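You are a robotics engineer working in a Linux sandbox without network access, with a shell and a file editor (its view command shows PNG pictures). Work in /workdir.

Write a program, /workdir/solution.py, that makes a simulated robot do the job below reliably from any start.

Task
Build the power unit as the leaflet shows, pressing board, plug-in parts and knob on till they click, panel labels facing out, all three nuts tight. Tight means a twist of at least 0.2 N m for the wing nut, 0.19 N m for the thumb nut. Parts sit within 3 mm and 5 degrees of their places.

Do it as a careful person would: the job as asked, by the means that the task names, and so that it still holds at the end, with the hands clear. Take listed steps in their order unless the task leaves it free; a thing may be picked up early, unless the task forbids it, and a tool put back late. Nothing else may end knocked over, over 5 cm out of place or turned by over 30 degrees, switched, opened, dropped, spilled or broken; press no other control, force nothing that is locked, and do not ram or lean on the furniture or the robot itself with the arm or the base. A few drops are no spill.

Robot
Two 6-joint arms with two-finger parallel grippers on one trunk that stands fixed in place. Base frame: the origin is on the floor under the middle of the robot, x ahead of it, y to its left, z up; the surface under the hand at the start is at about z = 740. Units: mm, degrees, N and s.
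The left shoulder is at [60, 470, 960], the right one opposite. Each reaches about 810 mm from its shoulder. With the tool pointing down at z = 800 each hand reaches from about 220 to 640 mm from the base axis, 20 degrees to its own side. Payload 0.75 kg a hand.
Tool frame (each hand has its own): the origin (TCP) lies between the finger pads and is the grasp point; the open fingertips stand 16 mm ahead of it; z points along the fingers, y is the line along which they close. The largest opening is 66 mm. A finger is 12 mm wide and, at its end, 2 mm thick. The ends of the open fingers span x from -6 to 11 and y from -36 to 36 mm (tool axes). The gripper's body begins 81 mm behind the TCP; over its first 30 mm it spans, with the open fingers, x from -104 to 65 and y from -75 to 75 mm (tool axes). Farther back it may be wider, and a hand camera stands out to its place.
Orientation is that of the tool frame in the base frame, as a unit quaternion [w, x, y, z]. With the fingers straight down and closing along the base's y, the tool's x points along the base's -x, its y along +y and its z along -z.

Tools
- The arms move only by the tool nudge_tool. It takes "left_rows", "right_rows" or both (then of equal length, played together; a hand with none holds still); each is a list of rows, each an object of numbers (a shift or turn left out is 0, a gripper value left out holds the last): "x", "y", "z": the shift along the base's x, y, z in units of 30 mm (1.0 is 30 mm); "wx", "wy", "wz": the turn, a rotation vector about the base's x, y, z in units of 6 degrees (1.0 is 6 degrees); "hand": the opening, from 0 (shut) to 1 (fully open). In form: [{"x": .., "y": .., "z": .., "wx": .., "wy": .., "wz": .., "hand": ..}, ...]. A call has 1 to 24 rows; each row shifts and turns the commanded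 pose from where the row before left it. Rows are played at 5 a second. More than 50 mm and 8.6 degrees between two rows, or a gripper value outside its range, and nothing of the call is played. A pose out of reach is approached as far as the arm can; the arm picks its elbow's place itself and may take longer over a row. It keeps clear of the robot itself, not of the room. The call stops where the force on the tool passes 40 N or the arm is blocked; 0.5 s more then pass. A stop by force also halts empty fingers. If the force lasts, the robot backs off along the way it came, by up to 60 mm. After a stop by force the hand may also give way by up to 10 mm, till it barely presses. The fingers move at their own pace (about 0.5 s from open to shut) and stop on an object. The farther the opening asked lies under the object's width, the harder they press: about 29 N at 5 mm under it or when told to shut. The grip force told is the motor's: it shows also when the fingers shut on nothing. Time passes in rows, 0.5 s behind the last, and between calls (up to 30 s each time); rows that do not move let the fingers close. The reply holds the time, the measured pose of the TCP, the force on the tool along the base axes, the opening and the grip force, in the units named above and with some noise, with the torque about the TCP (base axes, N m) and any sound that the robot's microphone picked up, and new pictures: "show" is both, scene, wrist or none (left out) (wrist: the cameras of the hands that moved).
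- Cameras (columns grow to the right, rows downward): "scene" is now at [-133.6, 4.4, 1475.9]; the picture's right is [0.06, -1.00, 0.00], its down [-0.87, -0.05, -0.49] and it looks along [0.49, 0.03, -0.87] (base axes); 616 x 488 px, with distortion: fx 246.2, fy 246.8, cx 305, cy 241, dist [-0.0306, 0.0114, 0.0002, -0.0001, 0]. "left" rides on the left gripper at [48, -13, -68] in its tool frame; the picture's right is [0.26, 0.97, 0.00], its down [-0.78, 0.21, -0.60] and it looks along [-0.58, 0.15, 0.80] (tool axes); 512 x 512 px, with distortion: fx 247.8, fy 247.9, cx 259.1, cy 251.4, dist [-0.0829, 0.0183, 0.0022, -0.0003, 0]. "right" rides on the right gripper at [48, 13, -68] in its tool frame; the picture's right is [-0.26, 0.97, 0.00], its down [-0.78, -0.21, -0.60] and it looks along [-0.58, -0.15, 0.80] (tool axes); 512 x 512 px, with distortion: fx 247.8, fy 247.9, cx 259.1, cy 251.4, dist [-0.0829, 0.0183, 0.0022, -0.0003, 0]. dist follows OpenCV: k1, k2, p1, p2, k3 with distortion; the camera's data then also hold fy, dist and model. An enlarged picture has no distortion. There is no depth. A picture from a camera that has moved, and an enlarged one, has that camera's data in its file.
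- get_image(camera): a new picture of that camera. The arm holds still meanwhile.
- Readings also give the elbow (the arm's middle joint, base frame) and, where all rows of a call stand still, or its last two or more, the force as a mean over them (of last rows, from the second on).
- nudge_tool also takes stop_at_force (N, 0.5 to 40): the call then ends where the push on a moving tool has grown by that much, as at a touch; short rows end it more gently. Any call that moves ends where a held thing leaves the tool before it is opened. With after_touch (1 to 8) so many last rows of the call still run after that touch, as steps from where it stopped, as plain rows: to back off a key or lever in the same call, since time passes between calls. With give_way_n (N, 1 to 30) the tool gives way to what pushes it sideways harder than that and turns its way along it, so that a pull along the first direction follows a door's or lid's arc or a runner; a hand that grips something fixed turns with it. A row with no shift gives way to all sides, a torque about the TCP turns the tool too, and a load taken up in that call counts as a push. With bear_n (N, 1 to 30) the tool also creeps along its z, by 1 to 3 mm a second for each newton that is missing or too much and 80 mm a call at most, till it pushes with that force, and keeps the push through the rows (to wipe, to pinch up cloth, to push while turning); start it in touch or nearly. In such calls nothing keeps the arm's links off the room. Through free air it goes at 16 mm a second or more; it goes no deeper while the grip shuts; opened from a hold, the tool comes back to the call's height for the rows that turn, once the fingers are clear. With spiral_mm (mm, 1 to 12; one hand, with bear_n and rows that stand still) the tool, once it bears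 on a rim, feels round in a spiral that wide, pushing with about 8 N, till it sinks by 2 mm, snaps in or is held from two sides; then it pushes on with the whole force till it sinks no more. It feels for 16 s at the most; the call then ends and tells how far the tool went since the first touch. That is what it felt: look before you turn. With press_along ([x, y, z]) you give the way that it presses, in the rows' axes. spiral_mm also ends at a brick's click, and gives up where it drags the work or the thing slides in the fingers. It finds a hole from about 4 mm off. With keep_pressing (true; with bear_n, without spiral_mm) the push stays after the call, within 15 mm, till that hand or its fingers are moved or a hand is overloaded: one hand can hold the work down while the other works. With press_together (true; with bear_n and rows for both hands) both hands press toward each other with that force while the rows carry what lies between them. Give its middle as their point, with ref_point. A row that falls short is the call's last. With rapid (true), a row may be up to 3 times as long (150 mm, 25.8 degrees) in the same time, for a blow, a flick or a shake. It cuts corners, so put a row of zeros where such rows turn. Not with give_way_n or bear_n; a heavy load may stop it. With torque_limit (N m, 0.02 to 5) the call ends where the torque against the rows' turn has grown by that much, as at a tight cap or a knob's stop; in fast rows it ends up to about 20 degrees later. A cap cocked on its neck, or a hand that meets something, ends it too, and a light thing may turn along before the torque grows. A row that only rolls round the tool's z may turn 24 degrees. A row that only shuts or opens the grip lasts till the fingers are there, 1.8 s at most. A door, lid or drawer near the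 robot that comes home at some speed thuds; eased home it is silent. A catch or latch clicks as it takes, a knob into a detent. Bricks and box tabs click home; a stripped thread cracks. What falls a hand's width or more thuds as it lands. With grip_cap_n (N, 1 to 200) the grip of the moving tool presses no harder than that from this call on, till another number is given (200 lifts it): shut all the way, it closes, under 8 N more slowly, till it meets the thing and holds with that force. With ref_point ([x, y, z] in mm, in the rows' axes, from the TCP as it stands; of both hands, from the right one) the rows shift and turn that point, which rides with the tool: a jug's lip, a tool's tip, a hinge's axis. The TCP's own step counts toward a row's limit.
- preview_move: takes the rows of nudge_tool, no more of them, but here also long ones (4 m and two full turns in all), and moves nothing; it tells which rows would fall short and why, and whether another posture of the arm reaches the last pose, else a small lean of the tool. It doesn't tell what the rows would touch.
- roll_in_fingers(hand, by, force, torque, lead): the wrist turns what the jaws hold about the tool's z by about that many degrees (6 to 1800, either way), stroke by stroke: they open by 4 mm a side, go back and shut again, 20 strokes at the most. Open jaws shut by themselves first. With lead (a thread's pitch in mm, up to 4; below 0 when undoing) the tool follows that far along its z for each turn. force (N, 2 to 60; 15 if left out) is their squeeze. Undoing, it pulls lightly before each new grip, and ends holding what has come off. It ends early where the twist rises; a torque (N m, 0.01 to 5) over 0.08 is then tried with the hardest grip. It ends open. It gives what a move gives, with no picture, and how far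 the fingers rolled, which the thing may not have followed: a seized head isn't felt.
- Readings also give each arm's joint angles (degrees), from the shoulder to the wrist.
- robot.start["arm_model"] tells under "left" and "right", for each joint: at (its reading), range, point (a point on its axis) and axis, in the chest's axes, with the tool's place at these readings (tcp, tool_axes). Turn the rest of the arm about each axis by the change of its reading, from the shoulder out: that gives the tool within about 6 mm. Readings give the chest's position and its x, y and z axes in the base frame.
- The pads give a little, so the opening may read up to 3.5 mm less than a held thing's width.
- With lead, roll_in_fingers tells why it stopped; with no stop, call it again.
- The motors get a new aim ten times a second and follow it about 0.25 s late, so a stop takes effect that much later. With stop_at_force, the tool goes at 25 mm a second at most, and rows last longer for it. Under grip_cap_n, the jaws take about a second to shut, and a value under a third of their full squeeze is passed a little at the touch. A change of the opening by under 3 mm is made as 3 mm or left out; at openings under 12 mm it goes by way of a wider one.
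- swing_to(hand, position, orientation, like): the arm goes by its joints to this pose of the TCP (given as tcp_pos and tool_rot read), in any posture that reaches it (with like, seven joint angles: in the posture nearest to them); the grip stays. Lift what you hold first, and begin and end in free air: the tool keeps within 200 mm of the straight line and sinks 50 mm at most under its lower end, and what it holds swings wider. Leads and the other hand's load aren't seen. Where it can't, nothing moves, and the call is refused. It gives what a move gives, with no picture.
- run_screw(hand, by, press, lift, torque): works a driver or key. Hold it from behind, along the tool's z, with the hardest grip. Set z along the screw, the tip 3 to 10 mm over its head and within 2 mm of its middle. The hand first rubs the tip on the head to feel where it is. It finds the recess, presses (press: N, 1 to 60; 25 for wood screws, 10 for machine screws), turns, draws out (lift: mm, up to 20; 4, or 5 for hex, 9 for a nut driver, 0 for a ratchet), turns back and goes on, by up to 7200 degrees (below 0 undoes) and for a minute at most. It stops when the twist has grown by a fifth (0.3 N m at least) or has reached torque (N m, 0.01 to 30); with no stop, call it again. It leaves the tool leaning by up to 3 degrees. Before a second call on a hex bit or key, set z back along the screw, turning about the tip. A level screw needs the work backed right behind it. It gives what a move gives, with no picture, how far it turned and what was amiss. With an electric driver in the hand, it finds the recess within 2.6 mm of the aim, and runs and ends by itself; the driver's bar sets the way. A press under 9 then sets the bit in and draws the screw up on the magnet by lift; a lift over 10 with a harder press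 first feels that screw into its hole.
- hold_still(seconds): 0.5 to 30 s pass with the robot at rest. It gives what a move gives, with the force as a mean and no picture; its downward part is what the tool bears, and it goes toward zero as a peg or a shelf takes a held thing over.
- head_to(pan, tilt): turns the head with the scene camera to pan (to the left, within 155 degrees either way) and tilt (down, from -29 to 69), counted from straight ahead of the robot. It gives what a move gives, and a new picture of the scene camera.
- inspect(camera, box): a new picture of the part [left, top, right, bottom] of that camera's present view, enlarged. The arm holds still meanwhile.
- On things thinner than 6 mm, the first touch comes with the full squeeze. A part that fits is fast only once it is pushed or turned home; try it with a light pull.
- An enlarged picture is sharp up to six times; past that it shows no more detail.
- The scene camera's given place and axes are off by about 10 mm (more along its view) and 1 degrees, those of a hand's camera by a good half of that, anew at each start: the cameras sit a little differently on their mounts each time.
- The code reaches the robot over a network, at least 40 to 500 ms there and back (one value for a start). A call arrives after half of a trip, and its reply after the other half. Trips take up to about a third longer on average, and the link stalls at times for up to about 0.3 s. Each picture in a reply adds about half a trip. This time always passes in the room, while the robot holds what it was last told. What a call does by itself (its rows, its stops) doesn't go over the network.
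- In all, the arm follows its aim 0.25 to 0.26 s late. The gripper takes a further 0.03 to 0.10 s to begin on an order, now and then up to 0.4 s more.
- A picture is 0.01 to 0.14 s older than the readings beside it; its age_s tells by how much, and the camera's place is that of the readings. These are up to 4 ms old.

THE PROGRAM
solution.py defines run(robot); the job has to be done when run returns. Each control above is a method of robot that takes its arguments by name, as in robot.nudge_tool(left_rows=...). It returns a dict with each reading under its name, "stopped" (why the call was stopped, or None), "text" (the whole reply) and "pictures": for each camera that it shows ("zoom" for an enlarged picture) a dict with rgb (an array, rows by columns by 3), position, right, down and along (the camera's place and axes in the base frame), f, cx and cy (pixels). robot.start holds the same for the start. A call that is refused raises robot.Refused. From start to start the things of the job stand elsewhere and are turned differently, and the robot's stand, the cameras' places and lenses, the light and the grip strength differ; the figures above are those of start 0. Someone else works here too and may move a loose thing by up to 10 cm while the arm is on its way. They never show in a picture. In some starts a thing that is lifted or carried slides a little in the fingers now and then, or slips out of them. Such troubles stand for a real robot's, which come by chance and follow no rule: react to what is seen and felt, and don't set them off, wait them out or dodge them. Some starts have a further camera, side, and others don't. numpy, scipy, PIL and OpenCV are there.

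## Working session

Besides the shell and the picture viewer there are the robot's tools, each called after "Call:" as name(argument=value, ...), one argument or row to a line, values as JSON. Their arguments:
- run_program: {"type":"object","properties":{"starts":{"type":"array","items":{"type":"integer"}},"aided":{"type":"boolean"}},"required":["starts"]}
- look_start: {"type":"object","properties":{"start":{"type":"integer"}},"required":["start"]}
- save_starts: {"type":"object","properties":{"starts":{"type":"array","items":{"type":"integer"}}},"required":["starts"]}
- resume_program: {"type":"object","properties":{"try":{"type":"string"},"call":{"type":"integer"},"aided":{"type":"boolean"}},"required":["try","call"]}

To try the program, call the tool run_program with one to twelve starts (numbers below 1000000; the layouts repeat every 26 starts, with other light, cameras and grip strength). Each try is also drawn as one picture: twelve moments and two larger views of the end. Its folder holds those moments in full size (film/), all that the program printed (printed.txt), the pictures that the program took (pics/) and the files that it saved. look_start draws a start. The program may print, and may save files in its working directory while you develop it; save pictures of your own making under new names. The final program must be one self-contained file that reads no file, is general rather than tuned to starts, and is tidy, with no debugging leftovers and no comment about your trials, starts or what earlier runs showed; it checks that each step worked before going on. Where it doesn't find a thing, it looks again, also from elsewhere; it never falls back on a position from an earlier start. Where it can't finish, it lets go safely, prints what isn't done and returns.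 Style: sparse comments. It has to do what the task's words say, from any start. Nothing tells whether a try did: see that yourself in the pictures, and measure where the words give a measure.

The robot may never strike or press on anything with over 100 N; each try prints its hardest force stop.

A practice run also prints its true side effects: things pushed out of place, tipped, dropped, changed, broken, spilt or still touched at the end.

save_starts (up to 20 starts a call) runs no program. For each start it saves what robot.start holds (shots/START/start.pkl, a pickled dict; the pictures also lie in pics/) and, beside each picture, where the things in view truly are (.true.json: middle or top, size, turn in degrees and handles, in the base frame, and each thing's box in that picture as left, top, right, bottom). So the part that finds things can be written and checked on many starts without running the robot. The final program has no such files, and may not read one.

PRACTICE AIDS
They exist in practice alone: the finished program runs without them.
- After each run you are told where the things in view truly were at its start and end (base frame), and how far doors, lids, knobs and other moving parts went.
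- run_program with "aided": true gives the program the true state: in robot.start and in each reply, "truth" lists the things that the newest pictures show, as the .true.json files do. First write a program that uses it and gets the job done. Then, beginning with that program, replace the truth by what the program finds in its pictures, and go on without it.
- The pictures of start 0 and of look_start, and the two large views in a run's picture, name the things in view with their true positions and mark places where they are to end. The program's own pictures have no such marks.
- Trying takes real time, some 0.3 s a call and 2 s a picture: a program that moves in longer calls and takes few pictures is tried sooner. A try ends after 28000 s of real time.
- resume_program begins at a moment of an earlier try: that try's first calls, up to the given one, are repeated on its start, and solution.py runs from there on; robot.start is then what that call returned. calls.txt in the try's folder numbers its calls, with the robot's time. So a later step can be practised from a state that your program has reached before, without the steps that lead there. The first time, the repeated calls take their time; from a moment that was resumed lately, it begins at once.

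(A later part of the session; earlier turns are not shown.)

```bash
cd /workdir && cat src/k_world.py
```

```text
# ---------------------------------------------------------------- what is where

LOOKOUTS = {
    "left": [(-55, 5, 95, 0, 85, -65), (-25, 15, 85, -5, 100, -15), (-30, 20, 85, 10, 55, -35),
             (-60, 50, 45, 20, 100, -120), (-5, 5, 120, -60, 45, -100), (20, 10, 90, -5, 60, -145),
             (30, -5, 95, 0, 65, -140), (10, 20, 100, -10, 90, 5), (15, 15, 80, 5, 105, 25),
             (10, -5, 120, 30, 60, 85), (5, 15, 90, 25, 75, 115), (-30, 10, 110, 45, 55, 130),
             (-50, 0, 125, 50, 35, 60), (-55, 45, 50, 25, 80, 90)],
    "right": [(25, 20, 80, 10, 95, 40), (55, 5, 90, 10, 70, 135), (35, 10, 115, 40, 50, 115),
              (-15, 5, 115, 50, 55, 65), (45, 20, 70, -15, 105, -90), (55, 45, 55, -30, 75, -75),
              (50, 20, 95, -40, 40, -90), (50, 35, 60, -30, 70, -150), (45, 5, 115, -35, 60, -160),
              (30, 15, 80, -15, 65, -155), (25, 10, 90, -35, 65, -150)]}
STOCK = {"rack": [("front panel", shift(0, -20, 4)), ("rear panel", shift(0, 20, 4))],
         "fuse holder": [("fuse", shift(0, -18, 8)), ("fuse", shift(0, 18, 8))]}
LANDMARKS = ["lid", "board", "chassis", "seat"]
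SUNDRIES = ["rack", "fuse holder", "transformer", "relay", "capacitor", "capacitor", "terminal block", "knob",
            "choke", "thumb nut", "thumb nut", "disc", "fan", "heat sink", "wing nut"]
GIVE = np.array([(1, 0.3, 0.7, 1, 2, 1), (4, 0.4, 5, 1.5, 8, 1.5), (5, 1.5, 5, 8, 12, 8)]) * np.repeat((1, DEG), 3)
SWINGS = [(0, a, 0) for a in (0, -6, 6, -15, 15, -30, 30)]
SKEWS = [(0, a, 0) for a in (-60, -45, 45, 60)] + [(x, 0, z) for x, z in product((0, -12, 12), repeat=2)]
STUDS = [shift(-126, 0, 70), shift(126, 0, 70)]
UNIT_OUTLINE = np.vstack([np.linspace((*a, 0), (*b, 0), 24) for corners in (rect(268, 164), rect(64, 28, 70, -96))
                          for a, b in zip(corners, np.roll(corners, 1, 0))])


def joined(bodies):
    return Shape([s.at(T) for shape, T in bodies for s in shape.solids])


def level(T):
    return shift(*T[:2, 3], BENCH) @ rz(heading(T[:, 0]))


def fit_any_way(views, kind, pose, others):
    """The fit of a part near this pose that may lie on any side, or lean on something."""
    shape, best = kind.shape, Fit(pose)
    for tilt in (1.5, 12, 12):
        if tilt < 5:
            starts = [T @ twin for T in kind.lookalikes(pose, True) for twin in kind.twins[:2]]
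        else:
            middle = apply(best.pose, shape.middle)
            starts = [about(middle, turn(spin)) @ best.pose for spin in Rotation.random(160, random_state=len(starts)).as_rotvec()]
        prior = spread(6, 1 + tilt / 2, tilt, 15)
        rough = sorted((fit(views, shape, T, prior, others, catch=5, count=120) for T in starts), key=lambda f: -f.score)
        for T in [best.pose, *[f.pose @ twin for f in rough[:8] for twin in kind.twins]]:
            f = fit(views, shape, T, prior, others, count=400)
            f.score = np.sqrt(f.score * agreement(views, shape, f.pose, others))
            best = f if f.score > best.score + tilt / 1000 else best
        if best.score > 0.66:
            break
    return best


class World:
    """What is where, as far as the hand cameras have shown it."""

    def __init__(self, arms):
        self.arms, self.things, self.leaflet, self.free = arms, [], None, None

    def named(self, name):
        return next(thing for thing in self.things if thing.name == name)

    def bodies(self, *without):
        return [(thing.shape, thing.pose) for thing in self.things if thing not in without]

    def relief(self, *without):
        room = [(ROBOT, shift(0, 0, BENCH))] + ([] if self.leaflet is None else [(LEAFLET_STAIRS, self.leaflet)])
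        return Relief(room + self.bodies(*without))

    def look_around(self, change=0):
        views = []
        for arm in self.arms:
            for k, q in enumerate(LOOKOUTS[arm.side]):
                arm.swing(np.add(q, change) * DEG, (66, 66, 45, 66, 20)[k % 5])
                views.append(arm.picture())
            arm.swing(PARK)
        return views

    def finder(self, views, *without):
        finder = Finder(views)
        if self.leaflet is not None:
            finder.explain(SHAPES["leaflet"], self.leaflet, wholly=True)
        for body in self.bodies(*without):
            finder.explain(*body)
        return finder

    def learn(self, views):
        """Finds the arms' errors."""
        for arm in self.arms:
            find_mount(arm, [view for view in views if view.arm is arm])
        matches = match_features([view.arm.locate(view) for view in views])
        calibrate(self.arms, views, matches, (8, 6, 4, 3, 2, 1, 0.5, 0.3, 0.2, 0.15, 0.15))
        self.leaflet, self.things = find_leaflet(views, matches), []
        self.recognise(views, LANDMARKS)
        sightings = [sightings_of(views, thing.shape, thing.pose, self.bodies(thing)) for thing in self.things]
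        calibrate(self.arms, views, matches, (0.2, 0.15, 0.15, 0.15), sightings)
        self.leaflet, self.things = find_leaflet(views, matches), []

    def recognise(self, views, names, least=0.5):
        """Adds the named things that the views show, and returns the names of the others."""
        finder, missing = self.finder(views), []
        top, open_top = finder.bench()
        for name in names:
            stock = STOCK.get(name, [])
            shape = joined([(SHAPES[part], T) for part, T in [(name, np.eye(4)), *stock]])
            covered = finder.covered()
            area = grown(top, -2) & ~grown(covered, 2) if name == "wing nut" else grown(top, 1) & ~covered
            if shape.radius < 50:
                bulky = grown(grown(~grown(open_top | covered, 1) & ~(finder.bare & grown(open_top, 4)), -9), 13)
                area &= ~bulky | (finder.CELLS[..., 0] < 550)
            fits = finder.find(shape, KINDS[name].lying, area & within_reach(finder.CELLS, 740))
            note(name[:5] + " " + "/".join("%.0f" % (100 * f.score) for f in fits[:2]))  #D
            if fits and fits[0].score > least:
                finder.explain(shape, fits[0].pose)
                self.things += [Thing(name, fits[0].pose), *[Thing(part, fits[0].pose @ T) for part, T in stock]]
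            else:
                missing.append(name)
            for view in views:
                view.blurred = {}
        self.free = top & (finder.bare | grown(finder.covered(), 5))
        return missing

    def survey(self):
        for arm in reversed(self.arms):
            arm.swing(PARK)
        views = []
        for change, least in ((0, 0.5), ((6, -3, 0, 0, 0, 15), 0.43), ((-6, -3, 0, 0, 0, -10), 0.35)):
            views = views[::2] + self.look_around(change)
            self.learn(views)
            missing = self.recognise(views, LANDMARKS + SUNDRIES, least)
            if not missing:
                return
        raise Trouble("not found: " + ", ".join(missing))

    def make_way(self, arm):
        """Parks the other arm."""
        for other in self.arms:
            if other is not arm and not other.parked:
                other.travel(other.kin.tool(PARK), self.relief())

    def face(self, point, distance, direction, arms):
        """Takes a camera to where it has the point in free view, from about that direction."""
        relief, options = self.relief(), []
        turns = np.array([rz(yaw * DEG) @ ry(lean * DEG) @ DOWN for yaw in range(0, 360, 15) for lean in range(-30, 30, 10)])
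        for arm, far in product(arms, (1, 1.4, 2)):
            tools = shift(point) @ turns @ shift(-apply(arm.kin.eye, far * distance * unit(np.array([0, -0.25, 1]))))
            cost = (arm.kin.strain(tools) + 4 * (1 - unit((tools @ arm.kin.eye)[:, :3, 3] - point) @ unit(direction))
                    + 0.6 * far + 0.1 * abs(arm.kin.rough_joints(tools) - arm.q).max(1))
            cost[relief.pinch(tools, OPENING) > -25] = np.inf
            options.append((cost.min(), arm, tools[cost.argmin()]))
        cost, arm, T = min(options, key=lambda option: option[0])
        if not np.isfinite(cost):
            raise Trouble("no camera gets there")
        self.make_way(arm)
        arm.travel(T, relief, OPENING)
        return arm

    def directions(self, point, count):
        """Directions to look from, the first from the nearest shoulder."""
        first = heading(min(SHOULDERS.values(), key=lambda shoulder: norm(shoulder - point)) - point)
        return [np.array([np.cos(a), np.sin(a), 1.3]) for a in first + np.array([0, 100, -100, 180, 50, -50])[:count] * DEG]

    def sides(self, thing):
        """The same for a thing; a panel is looked at from its label first."""
        if "panel" not in thing.name:
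            return self.directions(thing.middle, 5)
        label = thing.pose[:3, 1] * (1 if "rear" in thing.name else -1)
        return [label + 1.3 * UP, 1.3 * UP - label]

    def sight(self, arm, thing, prior, search, *seats):
        """Looks closely at a thing; True, and its pose is renewed, if it is about where it should be."""
        view, others = arm.close_view(apply(thing.pose, thing.shape.corners), search + 5), self.bodies(thing)
        f = max((fit(view, thing.shape, T, prior, others, reach) for T in (thing.pose, *seats) for reach in (search, 0)),
                key=lambda f: f.score)
        if thing.shape.radius < 50 and (f.score < (0.45 if seats else 0.6) or not thing.told):
            tries = [fit(view, thing.shape, T, prior, others, 5, count=200) for T in thing.kind.lookalikes(f.pose)]
            for rough in sorted(tries, key=lambda f: -f.score)[:3]:
                other = fit(view, thing.shape, rough.pose, prior, others)
                if other.score > f.score + 0.04:
                    f = other
            f.pose = min(f.pose @ thing.kind.twins, key=lambda T: norm(offset(thing.pose, T)[3:]))
            if norm(offset(thing.pose, f.pose)[3:]) > 25 * DEG:
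                thing.votes[:] = 0
        for seat in seats:
            seated = fit(view, thing.shape, seat, spread(0.3, 0.2, 0.2, 0.4), others, catch=1.5)
            f = seated if seated.score > f.score - 0.06 else f
        colours = agreement([view], thing.shape, f.pose, others)
        log("sight", thing.name, f.score, colours, f.count, offset(thing.pose, f.pose) * U)  #D
        snap(view, [(thing.shape, f.pose)], others, thing.name)  #D
        if f.score < 0.42 or f.score * colours < 0.2:
            return False
        thing.pose = f.pose
        if not thing.told:
            thing.vote(evidence(view, thing.shape, [f.pose @ twin for twin in thing.kind.twins], others))
            log("votes", thing.votes)  #D
        return True

    def tell_apart(self, thing):
        """Looks at a thing from several sides, till it is clear which way round it is."""
        for direction in self.sides(thing):
            if thing.told:
                break
            arm = self.face(thing.middle, 140 + thing.shape.radius, direction, self.arms)
            if not self.sight(arm, thing, thing.kind.prior, 10):
                return False
        thing.votes[0] = max(thing.votes[0], DECISIVE)
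        return True

    def second_view(self, load):
        """The other hand's picture of a held panel, whose own camera sees little more than its edge."""
        arm, thing, relief = load.arm, load.thing, self.relief(load.thing)
        other, back = next(other for other in self.arms if other is not arm), arm.tool
        tools = np.array([about(apply(back, PAD), rz(yaw * DEG)) @ back for yaw in range(-90, 91, 15)])
        facing = abs(tools[:, :3, 1] @ unit((other.shoulder - back)[:3, 3]))
        arm.travel(tools[np.argmax(facing - arm.kin.strain(tools) - 0.3 * abs(arm.kin.rough_joints(tools) - arm.q).max(1))],
                   relief, None, load.hull)
        other.watch(arm.tool[:3, 3])
        fingers, T = joined(finger_bodies(np.eye(4), arm.width)), arm.tool @ load.pose
        view = other.close_view(np.vstack([apply(T, thing.shape.corners), apply(arm.tool, fingers.corners)]), 22)
        f = fit(view, fingers, arm.tool, spread(5, 5, 0.4, 0.4), [(thing.shape, T)], search=18)
        log("fingers", f.score, f.count, offset(arm.tool, f.pose) * U)  #D
        snap(view, [(fingers, f.pose)], [], "fingers")  #D
        arm.travel(back, relief, None, load.hull)
        view.pose, view.hand = arm.tool @ inv(f.pose) @ view.pose, [(fingers, arm.tool)]
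        return [view] if f.score > 0.4 else []

    def sight_held(self, load, *more):
        """Renews a thing's place in the fingers."""
        arm, thing = load.arm, load.thing
        view = arm.close_view(apply(arm.tool @ load.pose, thing.shape.corners), 9)
        T, pad, others = view.tool @ load.pose, apply(view.tool, PAD), self.bodies(thing)
        lever = np.eye(6)
        lever[:3, 3:] = skew(pad - T[:3, 3])
        lever = lever @ np.kron(np.eye(2), view.tool[:3, :3])
        roll = thing.kind.rolls * 4 * DEG * np.r_[0, 0, 0, T[:3, 2]]
        firm, slid, askew = (np.linalg.inv(lever @ np.diag(give ** 2) @ lever.T + np.outer(roll, roll)) for give in GIVE)
        f = max((fit([*more, view], thing.shape, view.tool @ load.taken, firm * (1 if len(thing.kind.rests) else 9), others,
                     start=T @ rz(a * DEG)) for a in (0, -7, 7)[:1 + 2 * thing.kind.rolls]), key=lambda f: f.score)
        for prior, swings, poor, gain in ((slid, SWINGS, 1 if more else max(0.9 * load.score, 0.5), -0.02 if more else 0.06),
                                          (askew, [*SKEWS, *np.outer((-24, -12, 12, 24), view.tool[2, :3])], 0.45, 0.12)):
            if f.score < poor:
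                other = max((fit([*more, view], thing.shape, about(pad, turn(view.tool[:3, :3] @ swing * DEG)) @ T, prior,
                                 others, search=11) for swing in swings), key=lambda f: f.score)
                if other.score > max(f.score + gain, 0.35):
                    f, load.taken = other, inv(view.tool) @ other.pose
                    log("anchor", offset(load.pose, load.taken) * U)  #D
        log("held", f.score, f.count, offset(load.pose, inv(view.tool) @ f.pose) * U, arm.width)  #D
        [snap(v, [(thing.shape, f.pose)], others, "held") for v in (*more, view)]  #D
        load.seen = f.score > 0.35
        if load.seen:
            load.pose, load.score = inv(view.tool) @ f.pose, 0 if more else f.score
        thing.pose = arm.tool @ load.pose
        return load.seen

    def sight_unit(self, arm, search=0.0):
        """Renews the unit's pose as this camera sees it; False if too little of it is seen where it should be."""
        chassis, view = self.named("chassis"), arm.picture()
        frame = [thing for thing in self.things if thing is chassis or thing.host and thing.name in ("board", "lid")]
        shape, others = joined([(thing.shape, inv(chassis.pose) @ thing.pose) for thing in frame]), self.bodies(*frame)
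        prior, yaws = (spread(12, 2, 0.4, 6), (0, -3, 3, -6, 6)) if search > 10 else (spread(2, 2, 0.4, 0.7), [0])
        starts = [about(apply(arm.tool, PAD), rz(yaw * DEG)) @ chassis.pose for yaw in yaws]
        f = max((fit(view, shape, level(T), prior, others, reach, 2.5, start=T) for T, reach in product(starts, {0, search})),
                key=lambda f: f.score)
        log("unit", f.score, f.count, offset(chassis.pose, f.pose) * U)  #D
        snap(view, [(shape, f.pose)], others, "unit")  #D
        if f.score > 0.45 and f.count > 60:
            chassis.pose = f.pose
            return True
        return False

    def slots(self, thing):
        """The places in which a panel can stand."""
        places = [("rack", T) for _, T in STOCK["rack"]] + [(site.host, site.pose) for site in STEPS if "panel" in site.part]
        return [min(self.named(host).pose @ T @ shift(x, 0, 0) @ thing.kind.twins, key=lambda T: norm(offset(thing.pose, T)[3:]))
                for (host, T), x in product(places, (0, -20, 20))]

    def candidates(self, thing, views, near):
        """Fits of a lost thing in the cells near, the best first."""
        whole = [other for other in self.things if other is thing or thing.name == "chassis" and other.host]
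        shape = joined([(other.shape, inv(thing.pose) @ other.pose) for other in whole])
        finder, heights = self.finder(views, *whole), self.relief(*whole).height(Finder.CELLS, True)
        if "panel" in thing.name:
            fits = [finder.refine(shape, T, spread(3, 0.4, 5, 2)) for T in self.slots(thing)]
        else:
            fits = finder.find(shape, thing.kind.rests, near & grown(self.free, 3) & ~finder.covered())
        for floor in (6, 13, 30, 70) if thing.fallen and not (fits and fits[0].score > 0.66) else ():
            area = near & grown(grown(abs(heights - floor) < 0.3 * floor + 3, -1), 4)
            fits += finder.find(shape, [raised(rest, floor) for rest in thing.kind.rests], area)
        if thing.fallen and thing.name in ("board", "lid"):
            fits += [finder.refine(shape, f.pose, spread(6, 10, 10, 6)) for f in fits]
        log("search", thing.name, [(round(f.score, 2), *map(round, apply(f.pose, shape.middle))) for f in fits])  #D
        return sorted(fits, key=lambda f: -f.score)

    def examine(self, thing, pose):
        """Settles how a small part lies that is about at this pose, from close views all round."""
        shape, middle = thing.shape, apply(pose, thing.shape.middle)
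        views = [self.face(middle, 150 + shape.radius, direction, self.arms).close_view(apply(pose, shape.corners), 30)
                 for direction in self.directions(middle, 4)]
        f = fit_any_way(views, thing.kind, pose, self.bodies(thing))
        log("examine", thing.name, f.score, apply(f.pose, shape.middle), f.pose[2, :3] * 10)  #D
        [snap(view, [(shape, f.pose)], self.bodies(thing), "examine") for view in views]  #D
        return f

    def search(self, thing):
        """Finds a thing again that is not where it was: nearby first, then anywhere."""
        last, views, radius = np.r_[thing.middle[:2], BENCH + 10], [], thing.shape.radius
        directions = self.directions(last, 6)
        for looks, reach, least in ((directions[:3], 150, 0.52), (directions[3:], 250, 0.48), ([], 2000, 0.42)):
            views += [self.face(last, 270 + radius, direction, self.arms).picture() for direction in looks]
            if not looks:
                self.make_way(None)
                views += self.look_around()
            near = (norm(Finder.CELLS - last[:2], axis=2) < reach) & within_reach(Finder.CELLS, 760)
            for f in self.candidates(thing, views, near)[:2]:
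                if radius < 50 and f.score > least - 0.2:
                    f = self.examine(thing, f.pose)
                if f.score > least:
                    thing.pose, thing.votes, thing.lost = f.pose, 0 * thing.votes, False
                    return
        raise Trouble(f"the {thing.name} is not to be found")

    def loose(self, *without):
        """The small parts that lie on the bench."""
        return [thing for thing in self.things
                if not thing.host and thing.shape.radius < 45 and thing.name != "fuse" and thing not in without]

    def route(self, thing, site, crowd=()):
        kind, goal = thing.kind, self.named(site.host).pose @ site.pose
        route = Route(self.arms, kind, self.relief(thing, *crowd), goal @ (ANY_TURN if site.torque else kind.same))
        if len(kind.rests):
            halfway = [rest for rest in kind.rests if abs(rest[2, 2]) < 0.5 and thing.pose[2, 2] < -0.2]
            route.add_stops(self.free, [np.eye(4), *halfway, *thing.as_it_lies], [thing.middle, goal[:3, 3]], crowd)
        return route

    def route_aside(self, thing, footprint=np.zeros((0, 3))):
        route, taken = Route(self.arms, thing.kind, self.relief(thing), np.zeros((0, 4, 4))), np.zeros_like(self.free)
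        taken[cells_of(footprint)] = True
        route.add_stops(self.free & ~grown(taken, 8), thing.as_it_lies or [np.eye(4)], [thing.middle])
        return route

    def has_room_for(self, load):
        return (len(load.thing.kind.rests) and
                self.route_aside(load.thing).put(load.arm, inv(load.pose), load.width)[0] < np.inf)

    def blockers(self, thing, site):
        """The parts that leave this one no route, and the ground that it needs; None if they are not to blame."""
        crowd, poses = self.loose(thing), [thing.pose]
        route = self.route(thing, site, crowd)
        while len(poses) < 5:
            pick = route.pick(poses[-1])
            if pick.arm is None:
                return None
            _, pose, there = route.put(pick.arm, pick.grasp, pick.width)
            if there:
                break
            poses.append(pose)
        ground = posed(np.array(poses), thing.kind.hull)
        blockers = list(compress(crowd, meets(ground[1:], crowd).any(1)))
        return blockers or sorted(crowd, key=lambda other: norm(other.middle - thing.middle))[:1], ground

    def route_cost(self, thing, site, pose):
        """What the part's route would cost with the unit at that pose."""
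        chassis = self.named("chassis")
        now, chassis.pose = chassis.pose, pose
        cost, chassis.pose = self.route(thing, site, self.loose(thing)).pick(thing.pose).cost, now
        return cost

    def overreach(self, poses, sites):
        """By how far the sites are out of easy reach, with the unit at each of the poses."""
        excess = []
        for site in sites:
            place = next((step.pose for step in STEPS if step.part == site.host), np.eye(4)) @ site.pose
            part = self.named(site.part)
            shoulders = sorted(SHOULDERS.values(), key=lambda at: norm(at - part.middle))[:1 + (part.shape.radius < 110)]
            excess.append(np.min([norm((poses @ place)[..., :2, 3] - at[:2], axis=-1) for at in shoulders], 0) - site.reach)
        return np.array(excess)

    def pulls(self, sites, any_way):
        """The pulls on a stud that there is room for, those first that bring the sites best within reach."""
        chassis, crowd, options = self.named("chassis"), self.loose(), []
        fixed = self.relief(chassis, *crowd, *[thing for thing in self.things if thing.host])
        room = room_in(self.free & (fixed.height(Finder.CELLS, True) == 0))
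        weights = np.array([10] + [1.5 if site.torque else 0.4 for site in sites[1:]])
        for stud, way in product(STUDS, ANY_TURN[:, :3, 0]):
            poses = dragged(level(chassis.pose), stud[:3, 3], way, 180)
            ground, steps = posed(poses, UNIT_OUTLINE), np.arange(len(poses))
            gaps, met = room[cells_of(ground)].min(1), np.maximum.accumulate(meets(ground, crowd), axis=1)
            met &= np.array([[gaps_to[1:].min() < gaps_to[0] + 1] for gaps_to in
                             (norm((ground - thing.middle)[..., :2], axis=-1).min(1) for thing in crowd)], bool).reshape(-1, 1)
            want = weights @ np.maximum(self.overreach(poses, sites) + 25, 0)
            cost = want + 50 * met.sum(0) + 3 * steps
            useful = (np.minimum.accumulate(gaps) >= min(14, gaps[0] - 1)) & (steps % 4 == 3 if any_way else want < want[0] - 50)
            options += [(cost[k], stud, 10 * k * way, met[:, k], poses[:k + 1]) for k in steps[useful]]
        kind, relief = KINDS["stud"], self.relief()
        grasps = (kind.same[:, None] @ kind.grasps).reshape(-1, 4, 4)
        holds = grasp_costs(self.arms, relief, chassis.pose @ STUDS, grasps, np.full(len(grasps), 16), True)
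        for cost, stud, move, met, poses in sorted(options, key=lambda option: option[0]):
            tools = chassis.pose @ stud @ grasps
            strain = holds[int(stud is STUDS[1])] + [arm.kin.strain(shift(move) @ tools) for arm in self.arms]
            a, g = np.unravel_index(strain.argmin(), strain.shape)
            if strain.min() < 2.5:
                yield Pull(cost, self.arms[a], tools[g], move, list(compress(crowd, met)), poses)

    def freeing_pull(self, thing, sites):
        """The pull that best gives a route to a part that has none."""
        options = [(pull.cost + 80 * self.route_cost(thing, sites[0], pull.poses[-1]), pull)
                   for pull in islice(self.pulls(sites, True), 90) if thing not in pull.blockers]
        cost, pull = min(options, key=lambda option: option[0], default=(np.inf, None))
        log("freeing", len(options), sum(np.isfinite(o[0]) for o in options), cost)  #D
        if not np.isfinite(cost):
            raise Trouble(f"the {thing.name} or its place is out of reach")
        return pull
```

```bash
cd /workdir && cat src/f_motion.py; cat dev/harness.py; cat dev/go.sh dev/ls.sh dev/lg.sh dev/tw.sh
```

```text
# ---------------------------------------------------------------- moving an arm with soft, sticky joints

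STIFFNESS = np.array([43, 265, 227, 78, 37, 10.4]) * 1000
SAG = np.array([0, 0.133, 0.11, 0, 0, 0]) * DEG / 1000
PLAY = np.array([0.13, 0.0, 0.38, 0.17, 0.15, 0.2]) * DEG
OPENING = 66.0
ROW_UNITS = np.repeat((30, 6 * DEG), 3)
DOWN = ry(np.pi)
CLEAR_SIGHT = unit(np.array([0, -0.4, 1]))
PARK = np.array([0, -20, 115, 0, 85, 0]) * DEG


class Trouble(Exception):
    """A step did not go as planned."""


class Stopped(Trouble):
    """The robot ended a move early."""


class Arm:
    def __init__(self, robot, side):
        self.robot, self.side, self.shoulder = robot, side, shift(SHOULDERS[side])
        self.heard, self.twists, self.balance, self.lens = "", [], np.ones(3, np.float32), None
        self.note(robot.start)
        self.kin = Kinematics(side)
        self.aim = self.q + self.lead(self.q, 0)

    def nominal(self, q):
        return chain(self.shoulder, q)[-1]

    def note(self, reply):
        q = np.delete(reply[self.side + "_joint angles"], 2) * DEG
        q[[0, 3, 5]] *= -1 if self.side == "left" else 1
        frames = chain(self.shoulder, q)
        J = jacobian(frames, frames[-1, :3, 3])[:3]
        miss = reply[self.side + "_tcp_pos"] - frames[-1, :3, 3]
        self.reply, self.q = reply, q + J.T @ np.linalg.solve(J @ J.T + 250 ** 2 * np.eye(3), miss)
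        self.width = reply[self.side + "_width"]
        self.listen(reply)

    def listen(self, reply):
        self.heard += "".join(line for line in reply["text"].splitlines() if line.startswith("heard"))
        return reply

    @property
    def tool(self):
        return self.kin.tool(self.q)

    @property
    def clicked(self):
        return "click" in self.heard or "snap" in self.heard

    @property
    def parked(self):
        return abs(self.q - PARK).max() < 5 * DEG

    @property
    def squeezing(self):
        return self.reply[self.side + "_grasp_force"] > 8

    @property
    def torque(self):
        return self.reply[self.side + "_wrist_torque"][2]

    def lead(self, q, way):
        """How far the aim lies ahead of joints that move this way."""
        torque = gravity(chain(self.shoulder, q))
        return way * (PLAY + (0, 0.1 * DEG / 1000 * max(torque[1], 2000), 0, 0, 0, 0)) - SAG * torque

    def leverage(self, q):
        """The motion of the pads per motion of the joints."""
        frames = chain(self.kin.base, q + self.kin.bent(q))
        return jacobian(frames, apply(frames[-1], PAD))

    def nudge(self, steps, width=None, **options):
        rows = [dict(zip(("x", "y", "z", "wx", "wy", "wz"), (step / ROW_UNITS).tolist())) for step in steps]
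        if width is not None:
            rows[0]["hand"] = float(np.clip(width / OPENING, 0, 1))
        for i in range(0, len(rows), 24):
            self.note(self.robot.nudge_tool(**{self.side + "_rows": rows[i:i + 24]}, **options))
            if self.reply["stopped"] or "out of reach" in self.reply["text"]:
                self.aim = self.q + self.lead(self.q, 0)
                self.kin.shunned += [] if self.reply["stopped"] else [self.tool]
                raise Stopped(f"the {self.side} arm fell short ({self.reply['stopped'] or 'out of reach'})")

    def grip(self, width, **options):
        self.nudge(np.zeros((2, 6)), width, **options)

    def play(self, path, width=None, push=None, **options):
        """Leads the joints through the path, a row each; with `push`, against something, with a force and torque each."""
        steps, last, T = [], self.q, self.nominal(self.aim)
        rest = self.lead(last, 0)
        way = np.clip((self.aim - last - rest) / (self.lead(last, 1) - rest), -1, 1)
        if push is not None:
            way = np.sign(push[0] @ self.leverage(last)) * (0, push[0][2] != 0, 0, 0, 0, push[0][5] != 0)
        for i, q in enumerate(path):
            way = np.clip(way + (q - last) / (0.03 * DEG), -1, 1)
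            aim = q + self.lead(q, way) + (0 if push is None else push[i] @ self.leverage(q) / STIFFNESS)
            last, before, T = q, T, self.nominal(aim)
            step = offset(before, T)
            parts = int(max(norm(step[:3]) / 48, norm(step[3:]) / (8.5 * DEG))) + 1
            steps += [step / parts] * parts
        self.nudge(steps, width, **options)
        self.aim = self.q + self.lead(self.q, way) if push is None else aim

    def bear(self, force, torque=0.0):
        """Presses down and twists clockwise (N mm) where the hand stands."""
        self.play([self.q] * 2, push=[np.array([0, 0, -force, 0, 0, -torque])] * 2)

    def jiggle(self, twist):
        """Bears down lightly while it leans to all sides in turn, and twists to and fro."""
        pushes = [(1.5 * np.cos(a), 1.5 * np.sin(a), -3, 0, 0, 6000 * twist * np.sin(1.5 * a)) for a in np.arange(12) * 60 * DEG]
        self.play([self.q] * 13, push=np.array([*pushes, (0, 0, -2, 0, 0, 0)]))

    def stroke(self, T, axis, relief):
        """The joint path that turns the hand from T clockwise about the upright axis, as far as it goes."""
        tools = np.array([about(axis, rz(-a * DEG)) @ T for a in range(0, 335, 5)])
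        good = (slack(self.kin.rough_joints(tools)) > 0) & (relief.pinch(tools, 36, True) < 3)
        return np.array([self.kin.joints(T) for T in tools[:np.argmin(np.r_[good, False])]])

    def twist(self, path):
        """Turns on along the path, bearing down lightly. Returns the twist beyond that of free running, N m."""
        self.play(path, push=[np.array([0, 0, -1.5, 0, 0, -1])] * len(path))
        self.twists.append(self.torque)
        readings, free = self.twists[-1:], np.median(self.twists)
        while len(readings) < 4 and np.mean(readings) > free + 0.16:
            self.nudge(np.zeros((1, 6)))
            readings.append(self.torque)
            log("readings", np.array(readings) * 100, free)  #D
        return np.mean(readings) - free

    def take_up_play(self):
        """Brings the shoulder's aim to where that joint is about to sink."""
        before, play = self.aim, (self.q + self.lead(self.q, 0.8) - self.aim) * (0, 1, 0, 0, 0, 0)
        if play[1] > 0.25 * DEG:
            self.aim = before + play
            log("play", play[1] / DEG)  #D
            self.nudge([offset(self.nominal(before), self.nominal(self.aim))])

    def creep(self, move, free=True):
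        """Shifts the hand down without turning its aim, which it follows far more steadily."""
        before, frames = self.q, chain(self.shoulder, self.q)
        gain = self.leverage(self.q) @ np.linalg.inv(jacobian(frames, frames[-1, :3, 3]))
        step, rows = np.linalg.solve(gain[:3, :3], move), int(norm(move) / 4) + 1
        self.aim = joints_for(inv(self.shoulder) @ shift(step) @ self.nominal(self.aim))
        self.nudge([np.r_[step / rows, 0, 0, 0]] * rows)
        if free:
            way = np.sign(self.q - before) * (abs(self.q - before) > 0.15 * DEG)
            self.aim = self.q + np.clip(self.aim - self.q, *(self.lead(self.q, np.where(way, way, k)) for k in (-1, 1)))

    def paced(self, path, speed=40.0):
        """The dense joint path in rows of at most `speed` mm, easing in and out."""
        path = np.array(path)
        poses = [self.nominal(q) for q in path]
        steps = np.array([offset(a, b) for a, b in zip(poses, poses[1:])])
        length = np.r_[0, np.cumsum(np.maximum(norm(steps[:, :3], axis=1) / speed, norm(steps[:, 3:], axis=1) / (7.4 * DEG)))]
        n = int(length[-1] + 1) + (length[-1] > 0.5)
        pace = np.minimum(np.minimum(np.arange(n), np.arange(n)[::-1]) + 0.5, 1)
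        at = np.cumsum(pace) / pace.sum() * length[-1]
        return np.array([np.interp(at, length, joint) for joint in path.T]).T

    def follow(self, path, width=None, speed=40.0):
        self.play(self.paced(path, speed), width)

    def swing(self, q, width=None):
        self.follow(np.linspace(self.q, q, 20), width)

    def line(self, start, end, step):
        d = offset(start, end)
        n = int(max(norm(d[:3]) / step, norm(d[3:]) / (6 * DEG))) + 1
        return [self.kin.joints(moved(start, d * k / n)) for k in range(1, n + 1)]

    def slide(self, T, speed=12.0, width=None):
        self.play(self.line(self.tool, T, speed), width)

    def rise(self, height, speed=12.0):
        self.slide(raised(self.tool, height), speed)

    def miss(self, T, points):
        """How far sideways these points of the tool are from where T puts them."""
        return norm((apply(T, points) - apply(self.tool, points))[..., :2], axis=-1).max()

    def bearings(self, T):
        out = unit((T - self.shoulder)[:3, 3] * (1, 1, 0))
        return np.array([out, np.cross(UP, out), UP])

    def aloft(self, T, height, reserve):
        return shift((reserve, reserve, height) @ self.bearings(T)) @ T

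    def poise(self, T, point, slant=1.0):
        """Comes down over T on a slant, so that no joint has to turn back through its play."""
        if self.tool[2, 3] < T[2, 3] + 24:
            self.slide(self.aloft(T, 32, 3.5 * slant))
        self.slide(self.aloft(T, 17, 2.2 * slant), 8)
        self.close_in(self.aloft(T, 7, 0.7 * slant), point)

    def close_in(self, T, point):
        self.take_up_play()
        axes, radius = self.bearings(T), norm((T - self.shoulder)[:2, 3])
        out, side, up = axes @ (apply(T, point) - apply(self.tool, point))
        if -0.1 < side < 0.4:
            side = 0
        else:
            side += (np.sign(side) * PLAY[0] - self.aim[0] + self.q[0]) * radius * (0.8 if side > 0 else 0.5)
        self.creep((min(out, 0), side, min(up, 0)) @ axes)

    def sink(self, steps):
        """Goes straight down by these steps; True if the hand is held up."""
        short = 0.0
        self.take_up_play()
        for step in steps:
            height = self.tool[2, 3]
            self.creep(-step * UP, free=False)
            short = max(0.7 * short + 0.9 * step - height + self.tool[2, 3], 0)
            if short > 2.3:
                return True
        return False

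    def travel(self, T, relief, width=None, load=np.zeros((0, 3))):
        """Takes the hand and its load over everything to T."""
        points = np.vstack([hand_at(self.width), hand_at(width or 0), load])
        ends = np.array([self.q, self.kin.joints(T)])
        drawn_in = np.where((1, 0, 0, 0, 0, 1), ends, PARK)
        for straight, corners in ((True, ends), (False, ends), (False, [ends[0], *drawn_in, ends[1]])):
            way = [q for a, b in zip(corners, corners[1:])
                   for q in np.linspace(a, b, 3 + int((abs(b - a) * (30, 30, 25, 12, 12, 8)).max()))]
            poses = np.array([self.kin.tool(q) for q in way])
            if straight:
                poses[:, :3, 3] = np.linspace(poses[0, :3, 3], T[:3, 3], len(poses))
            lift = np.maximum(relief.lift(posed(poses, points)) + 16, 0)
            z = np.pad(poses[:, 2, 3] + np.minimum(lift, 170), 1)
            z = np.max([z[2:], z[1:-1], z[:-2]], 0)
            poses[:, 2, 3] = np.minimum(np.maximum.accumulate(z), np.maximum.accumulate(z[::-1])[::-1])
            path = np.array([self.q, *self.line(self.tool, poses[0], 15), *map(self.kin.joints, poses[1:]),
                             *self.line(poses[-1], T, 15)])
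            if lift.max() < 170 and slack(path).min() > -7 * DEG and abs(np.diff(path, axis=0)).max() < 25 * DEG:
                break
        path[:, 1] = np.minimum(path[:, 1], HIGHEST[1])
        if poses[0, 2, 3] > self.tool[2, 3] + 25:
            start = len(self.line(self.tool, poses[0], 15))
            self.follow(path[:start + 1], speed=25)
            path = np.vstack([self.q, path[start:]])
        self.follow(path, width, 30 if len(load) else 40)

    def watch(self, point):
        """Turns the camera to the point from near the shoulder."""
        postures = [np.r_[heading(point - self.shoulder[:3, 3]), np.array([-35, 120, 0, pitch, 0]) * DEG] for pitch in range(20, 90, 3)]
        self.swing(max(postures, key=lambda q: unit(apply(inv(self.kin.tool(q) @ self.kin.eye), point)) @ CLEAR_SIGHT))

    def close_view(self, points, margin):
        """An enlarged picture of these points and `margin` mm around them."""
        p = apply(inv(self.tool @ self.kin.eye), points)
        p[:, 2] = np.maximum(p[:, 2], 0.6 * norm(p[:, :2], axis=1))
        pixels = np.clip(cv2.projectPoints(p, 0 * UP, 0 * UP, *self.lens)[0][:, 0], 0, 512)
        half = np.clip(np.ptp(pixels, axis=0).max() / 2 + margin * self.lens[0][0, 0] / p[:, 2].mean(), 50, 256)
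        middle = np.clip((pixels.min(0) + pixels.max(0)) / 2, half, 512 - half)
        return self.picture([*(middle - half), *(middle + half)] if half < 215 else None)

    def picture(self, box=None):
        if box is None:
            picture = self.listen(self.robot.get_image(camera=self.side))["pictures"][self.side]
            self.lens = lens_of(picture)
        else:
            picture = self.listen(self.robot.inspect(camera=self.side, box=[int(b) for b in box]))["pictures"]["zoom"]
        view = View(picture)
        view.arm, view.width = self, self.width
        view.q = joints_for(inv(self.shoulder) @ view.read @ inv(MOUNTS[self.side]))
        return self.locate(view)

    def locate(self, view):
        view.tool = self.kin.tool(view.q)
        view.pose, view.hand = view.tool @ self.kin.eye, finger_bodies(view.tool, view.width)
        return view
# dev harness: logging + overlays. exec'd by solution.py
exec(open('/workdir/dev/env.py').read())
import traceback,re
LOG=open('log.txt','w',buffering=1);NOW=[0,0];os.makedirs('v',exist_ok=True)
def fmt(a):
    if isinstance(a,(float,np.floating)): return '%.2f'%a
    if isinstance(a,np.ndarray): return '['+' '.join('%.1f'%x for x in a.ravel())+']'
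    return str(a)
def log(*a): print('%d %.0f'%tuple(NOW),*map(fmt,a),file=LOG)
TRUTH=open('truth.pkl','wb')
class Spy:
    def __init__(s,r): s.r=r;s.start=r.start;s.Refused=r.Refused;s.truth=None
    def __getattr__(s,n):
        def f(**k):
            x=getattr(s.r,n)(**k);NOW[0]+=1;NOW[1]=x.get('time',NOW[1])
            if x.get('truth') and n=='get_image': pickle.dump((NOW[0],x['truth']),TRUTH);TRUTH.flush()
            t=[l for l in x['text'].split('\n') if l and not re.match(r'(time|stops so far|chest|head pan|(left|right)(_\w+|_joint angles|_mean force| joints allow.*):)',l)]
            if n in('inspect','get_image'): t=[l for l in t if 'heard' in l]
            if t: log('  TEXT',' | '.join(t)[:400])
            return x
        return f
_pic=Arm.picture
def pic(s,box=None):
    v=_pic(s,box);v.n=NOW[0];pickle.dump(packview(v),open(f'v/{v.n}.pkl','wb'));return v
Arm.picture=pic
TR=open('trace.txt','w',buffering=1);_nudge=Arm.nudge
def nudge(s,steps,*a,**k):
    try: _nudge(s,steps,*a,**k)
    finally: print(NOW[0],s.side[0],len(steps),fmt(np.sum(steps,0)[:3]),fmt(apply(s.tool,PAD)),fmt(s.q/DEG),fmt(np.array(s.reply[s.side+'_ft_force'])),s.width,file=TR)
Arm.nudge=nudge
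def snap(view,bodies,others,text):
    nm={id(s):n for n,s in SHAPES.items()};pickle.dump(dict(text=text,pose=view.pose,tool=view.tool,name=nm.get(id(bodies[0][0])),T=bodies[0][1],others=[(nm[id(s)],T) for s,T in others]),open(f'v/{view.n}.fit','wb'))
    cv2.imwrite(f'v/{view.n}.jpg',lab(draw(view,bodies,[*others,*view.hand]),f'{view.n} {text}')[...,::-1])
def note(*a): log(*a)
def dump(H,i):
    W=H.world;pickle.dump(dict(i=i,arms=[(a.kin.mount,a.kin.errors,a.aim,a.balance,a.lens) for a in H.arms],leaflet=W.leaflet,free=W.free,
      things=[(t.name,t.local,t.host and W.things.index(t.host),t.votes) for t in W.things]),open(f'state{NOW[0]}.pkl','wb'));log('#### STATE',i,STEPS[i].part if i<len(STEPS) else '')
def checkpoint(J): dump(J.hands,len(STEPS)-len(J.sites))
def restore(H,path):
    d=pickle.load(open(path,'rb'));W=H.world;W.leaflet,W.free=d['leaflet'],d['free'];W.things=[Thing(*t[:2]) for t in d['things']];NOW[0]=int(path.split('state')[-1][:-4])
    for t,(_,_,h,v) in zip(W.things,d['things']): t.host,t.votes=None if h is None else W.things[h],v
    for a,x in zip(H.arms,d['arms']): a.kin.mount,a.kin.errors,a.aim,a.balance,a.lens=x
    return d['i']
TRIES=5
#!/bin/bash
# go.sh [STATEFILE|-] 'python list of step numbers (i0 = the state's)' [code before]
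cat > /workdir/solution.py <<EOT
exec(open('/workdir/dev/harness.py').read())
def run(robot):
  try:
    J=Job(Spy(robot));H=J.hands;W=J.world
    i0=(W.survey() or 0) if '$1'=='-' else restore(H,'/workdir/runs/$1.pkl')
    $3
    for i in ${2:-range(i0,20)}:
        J.sites=STEPS[i:];dump(H,i);J.build(STEPS[i])
    dump(H,i+1);J.retire();log('ALL DONE')
  except Exception: log(traceback.format_exc())
EOT
#!/bin/bash
# ls.sh RUN [from call] : one line per step
/workdir/dev/lg.sh $1 '####|TROUBLE|TEXT|check|sunk|wigg|push|press|Error|ALL|nut \[|== |search|anchor' | awk -v f=${2:-0} '$1>=f||/Error/' | python3 -c "
import sys,re
for l in sys.stdin:
    w=l.replace('[',' ').replace(']',' ').split()
    k=w[1] if len(w)>1 else ''
    if k=='####': print('\n'+w[0],' '.join(w[3:])[:9],end=': ')
    elif k=='sunk': print('s'+w[4],end=' ')
    elif k=='wiggled': print('w'+w[4],end=' ')
    elif k in('push','press'): print(k[:2]+w[2]+':'+w[5],end=' ')
    elif k=='check': print('CHK('+' '.join(w[2:8])+')',end=' ')
    elif k=='nut': print('n'+w[4],end=' ')
    elif k=='==' and w[2]=='pick': print(w[-3][0].upper()+w[-1].split('.')[0],end=' ')
    elif k=='sight': pass
    elif k=='TEXT' and w[2:]==['heard:','snap']: print('*',end='')
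    else: print('<'+' '.join(w).replace('!!! TROUBLE','!')[:130]+'>',end=' ')
print()"
#!/bin/bash
# lg.sh RUNSUFFIX [grep pattern] : compact log
d=$(ls -d /workdir/runs/*$1 | tail -1)
sed -E 's/-0\.0\b/0/g; s/\b0\.([0-9])/.\1/g' $d/log.txt | cut -d' ' -f1,3- | grep -vE 'TEXT stops so far: [0-9]+, the hardest at [0-9]+ N$' | grep -E "${2:-.}" | cut -c1-250
#!/bin/bash
# tw.sh RUN : the last twists of each nut
/workdir/dev/lg.sh $1 'twist|####|nut \[| grip' | python3 -c "
import sys
cur=[]
for l in list(sys.stdin)+['0 ####']:
    w=l.split()
    if w[1]=='####':
        if any(isinstance(x,int) for x in cur):
            k=next((i for i,x in enumerate(cur) if isinstance(x,int) and x>=17),len(cur))
            print('$1'[-8:],*cur[max(k-3,0):][-${2:-30}:],'w',wd)
        cur=[]
    elif w[1]=='twist': cur.append(round(100*float(w[2])));wd=w[3]
    elif w[1]=='nut': cur.append('|')
"
```

```bash
cd /workdir && dev/lg.sh 042_start9 . | awk '$1>=1795 && $1<=1925' | grep -v readings | cut -c1-170; for r in 1 3 5 11 20 13; do dev/tw.sh 042_start$r; done
```

```text
1795 twist .04 23.80
1796 twist .02 23.80
1797 twist .06 23.40
1799 twist .16 23.40
1805 sight thumb nut .63 .85 572 [-.1 -.2 .1 .0 .0 -.6]
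1805 nut [126.1 0 70.4]
1810 at [-1.0 -.6 -2.2 .6 .1 -.1]
1811 grip 23.40 27.20
1815 twist .17 23.80
1816 twist .14 23.80
1817 twist .04 23.80
1821 twist .16 23.40
1825 twist .20 23.80
1826 twist .03 23.40
1827 twist -.03 21.40
1828 twist .10 15.20
1829   TEXT stopped in row 1 (right hand): the held thing left the tool; the commanded pose is now the measured one
1829 !!! TROUBLE the right arm fell short (stopped in row 1 (right hand): the held thing left the tool; the commanded pose is now the measured one)
1834 sight thumb nut .65 .82 556 [-5.8 -4.5 .2 .1 -.1 2.6]
1834 nut [129.3 -6.7 70.6]
1839 at [-.1 -.5 -.9 .0 0 .0]
1840 grip 23.80 26.50
1844 twist .23 23.40
1848 twist .23 23.80
1851 twist .15 23.80
1852 twist .16 23.80
1853 twist .00 23.80
1856 twist .15 23.80
1857 twist .07 23.80
1861 twist .26 23.80
1865 twist .20 23.80
1866 twist .12 23.80
1867 twist .06 23.80
1871 twist .18 23.80
1875 twist .15 23.80
1876 twist .09 23.80
1877 twist .01 23.40
1880 twist .16 23.80
1881 twist .12 23.80
1882 twist .07 23.40
1885 twist .15 23.80
1886 twist .10 23.80
1887 twist .07 23.40
1889 twist .16 23.80
1890 twist .15 23.80
1891 twist .04 23.40
1895 twist .22 23.80
1896 twist .08 23.40
1900 twist .16 21.40
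1901 twist .12 20.70
1902 twist .02 18.70
1903   TEXT stopped in row 4 (right hand): the held thing left the tool; the commanded pose is now the measured one
1903 !!! TROUBLE the right arm fell short (stopped in row 4 (right hand): the held thing left the tool; the commanded pose is now the measured one)
1909 sight thumb nut .18 .51 461 [1.3 6.5 12.4 89.3 14.8 5.0]
1909 !!! TROUBLE the thumb nut is not seen on its thread
1912 sight thumb nut .22 .39 444 [-3.3 5.6 12.6 89.5 14.8 5.0]
1912 !!! TROUBLE the thumb nut is not seen on its thread
1915 sight thumb nut .12 .35 359 [.1 -9.4 12.6 20.2 -122.6 -124.0]
1915 !!! TROUBLE the thumb nut is not seen on its thread
1916 Traceback (most recent call last):
2_start1 11 13 16 20 26 29 w 12.60
2_start1 2 3 16 20 22 32 w 23.50
2_start1 9 15 16 28 w 23.50
2_start3 0 7 15 28 31 w 12.70
2_start3 -8 -6 4 29 w 23.50
2_start3 6 -1 13 21 25 24 21 15 12 4 | 25 25 19 13 6 19 13 9 13 21 28 w 23.50
2_start5 -2 15 15 18 25 27 32 w 12.60
2_start5 9 15 16 25 25 32 w 23.50
2_start5 8 7 -5 27 w 23.40
_start11 12 14 15 17 18 25 29 w 12.70
_start11 -1 4 7 26 28 w 23.70
_start11 -5 -4 14 19 26 28 w 23.50
_start20 -9 15 15 20 24 23 27 31 w 12.70
_start20 -4 4 16 23 23 31 w 23.40
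_start20 -4 -2 8 23 w 23.30
_start13 3 9 16 17 19 16 25 30 w 12.60
_start13 -8 0 2 26 22 27 w 23.70
_start13 9 4 15 8 22 16 7 25 18 6 23 16 14 3 17 14 7 20 | 6 24 22 15 14 -1 10 15 22 23 -5 w 21.80
```

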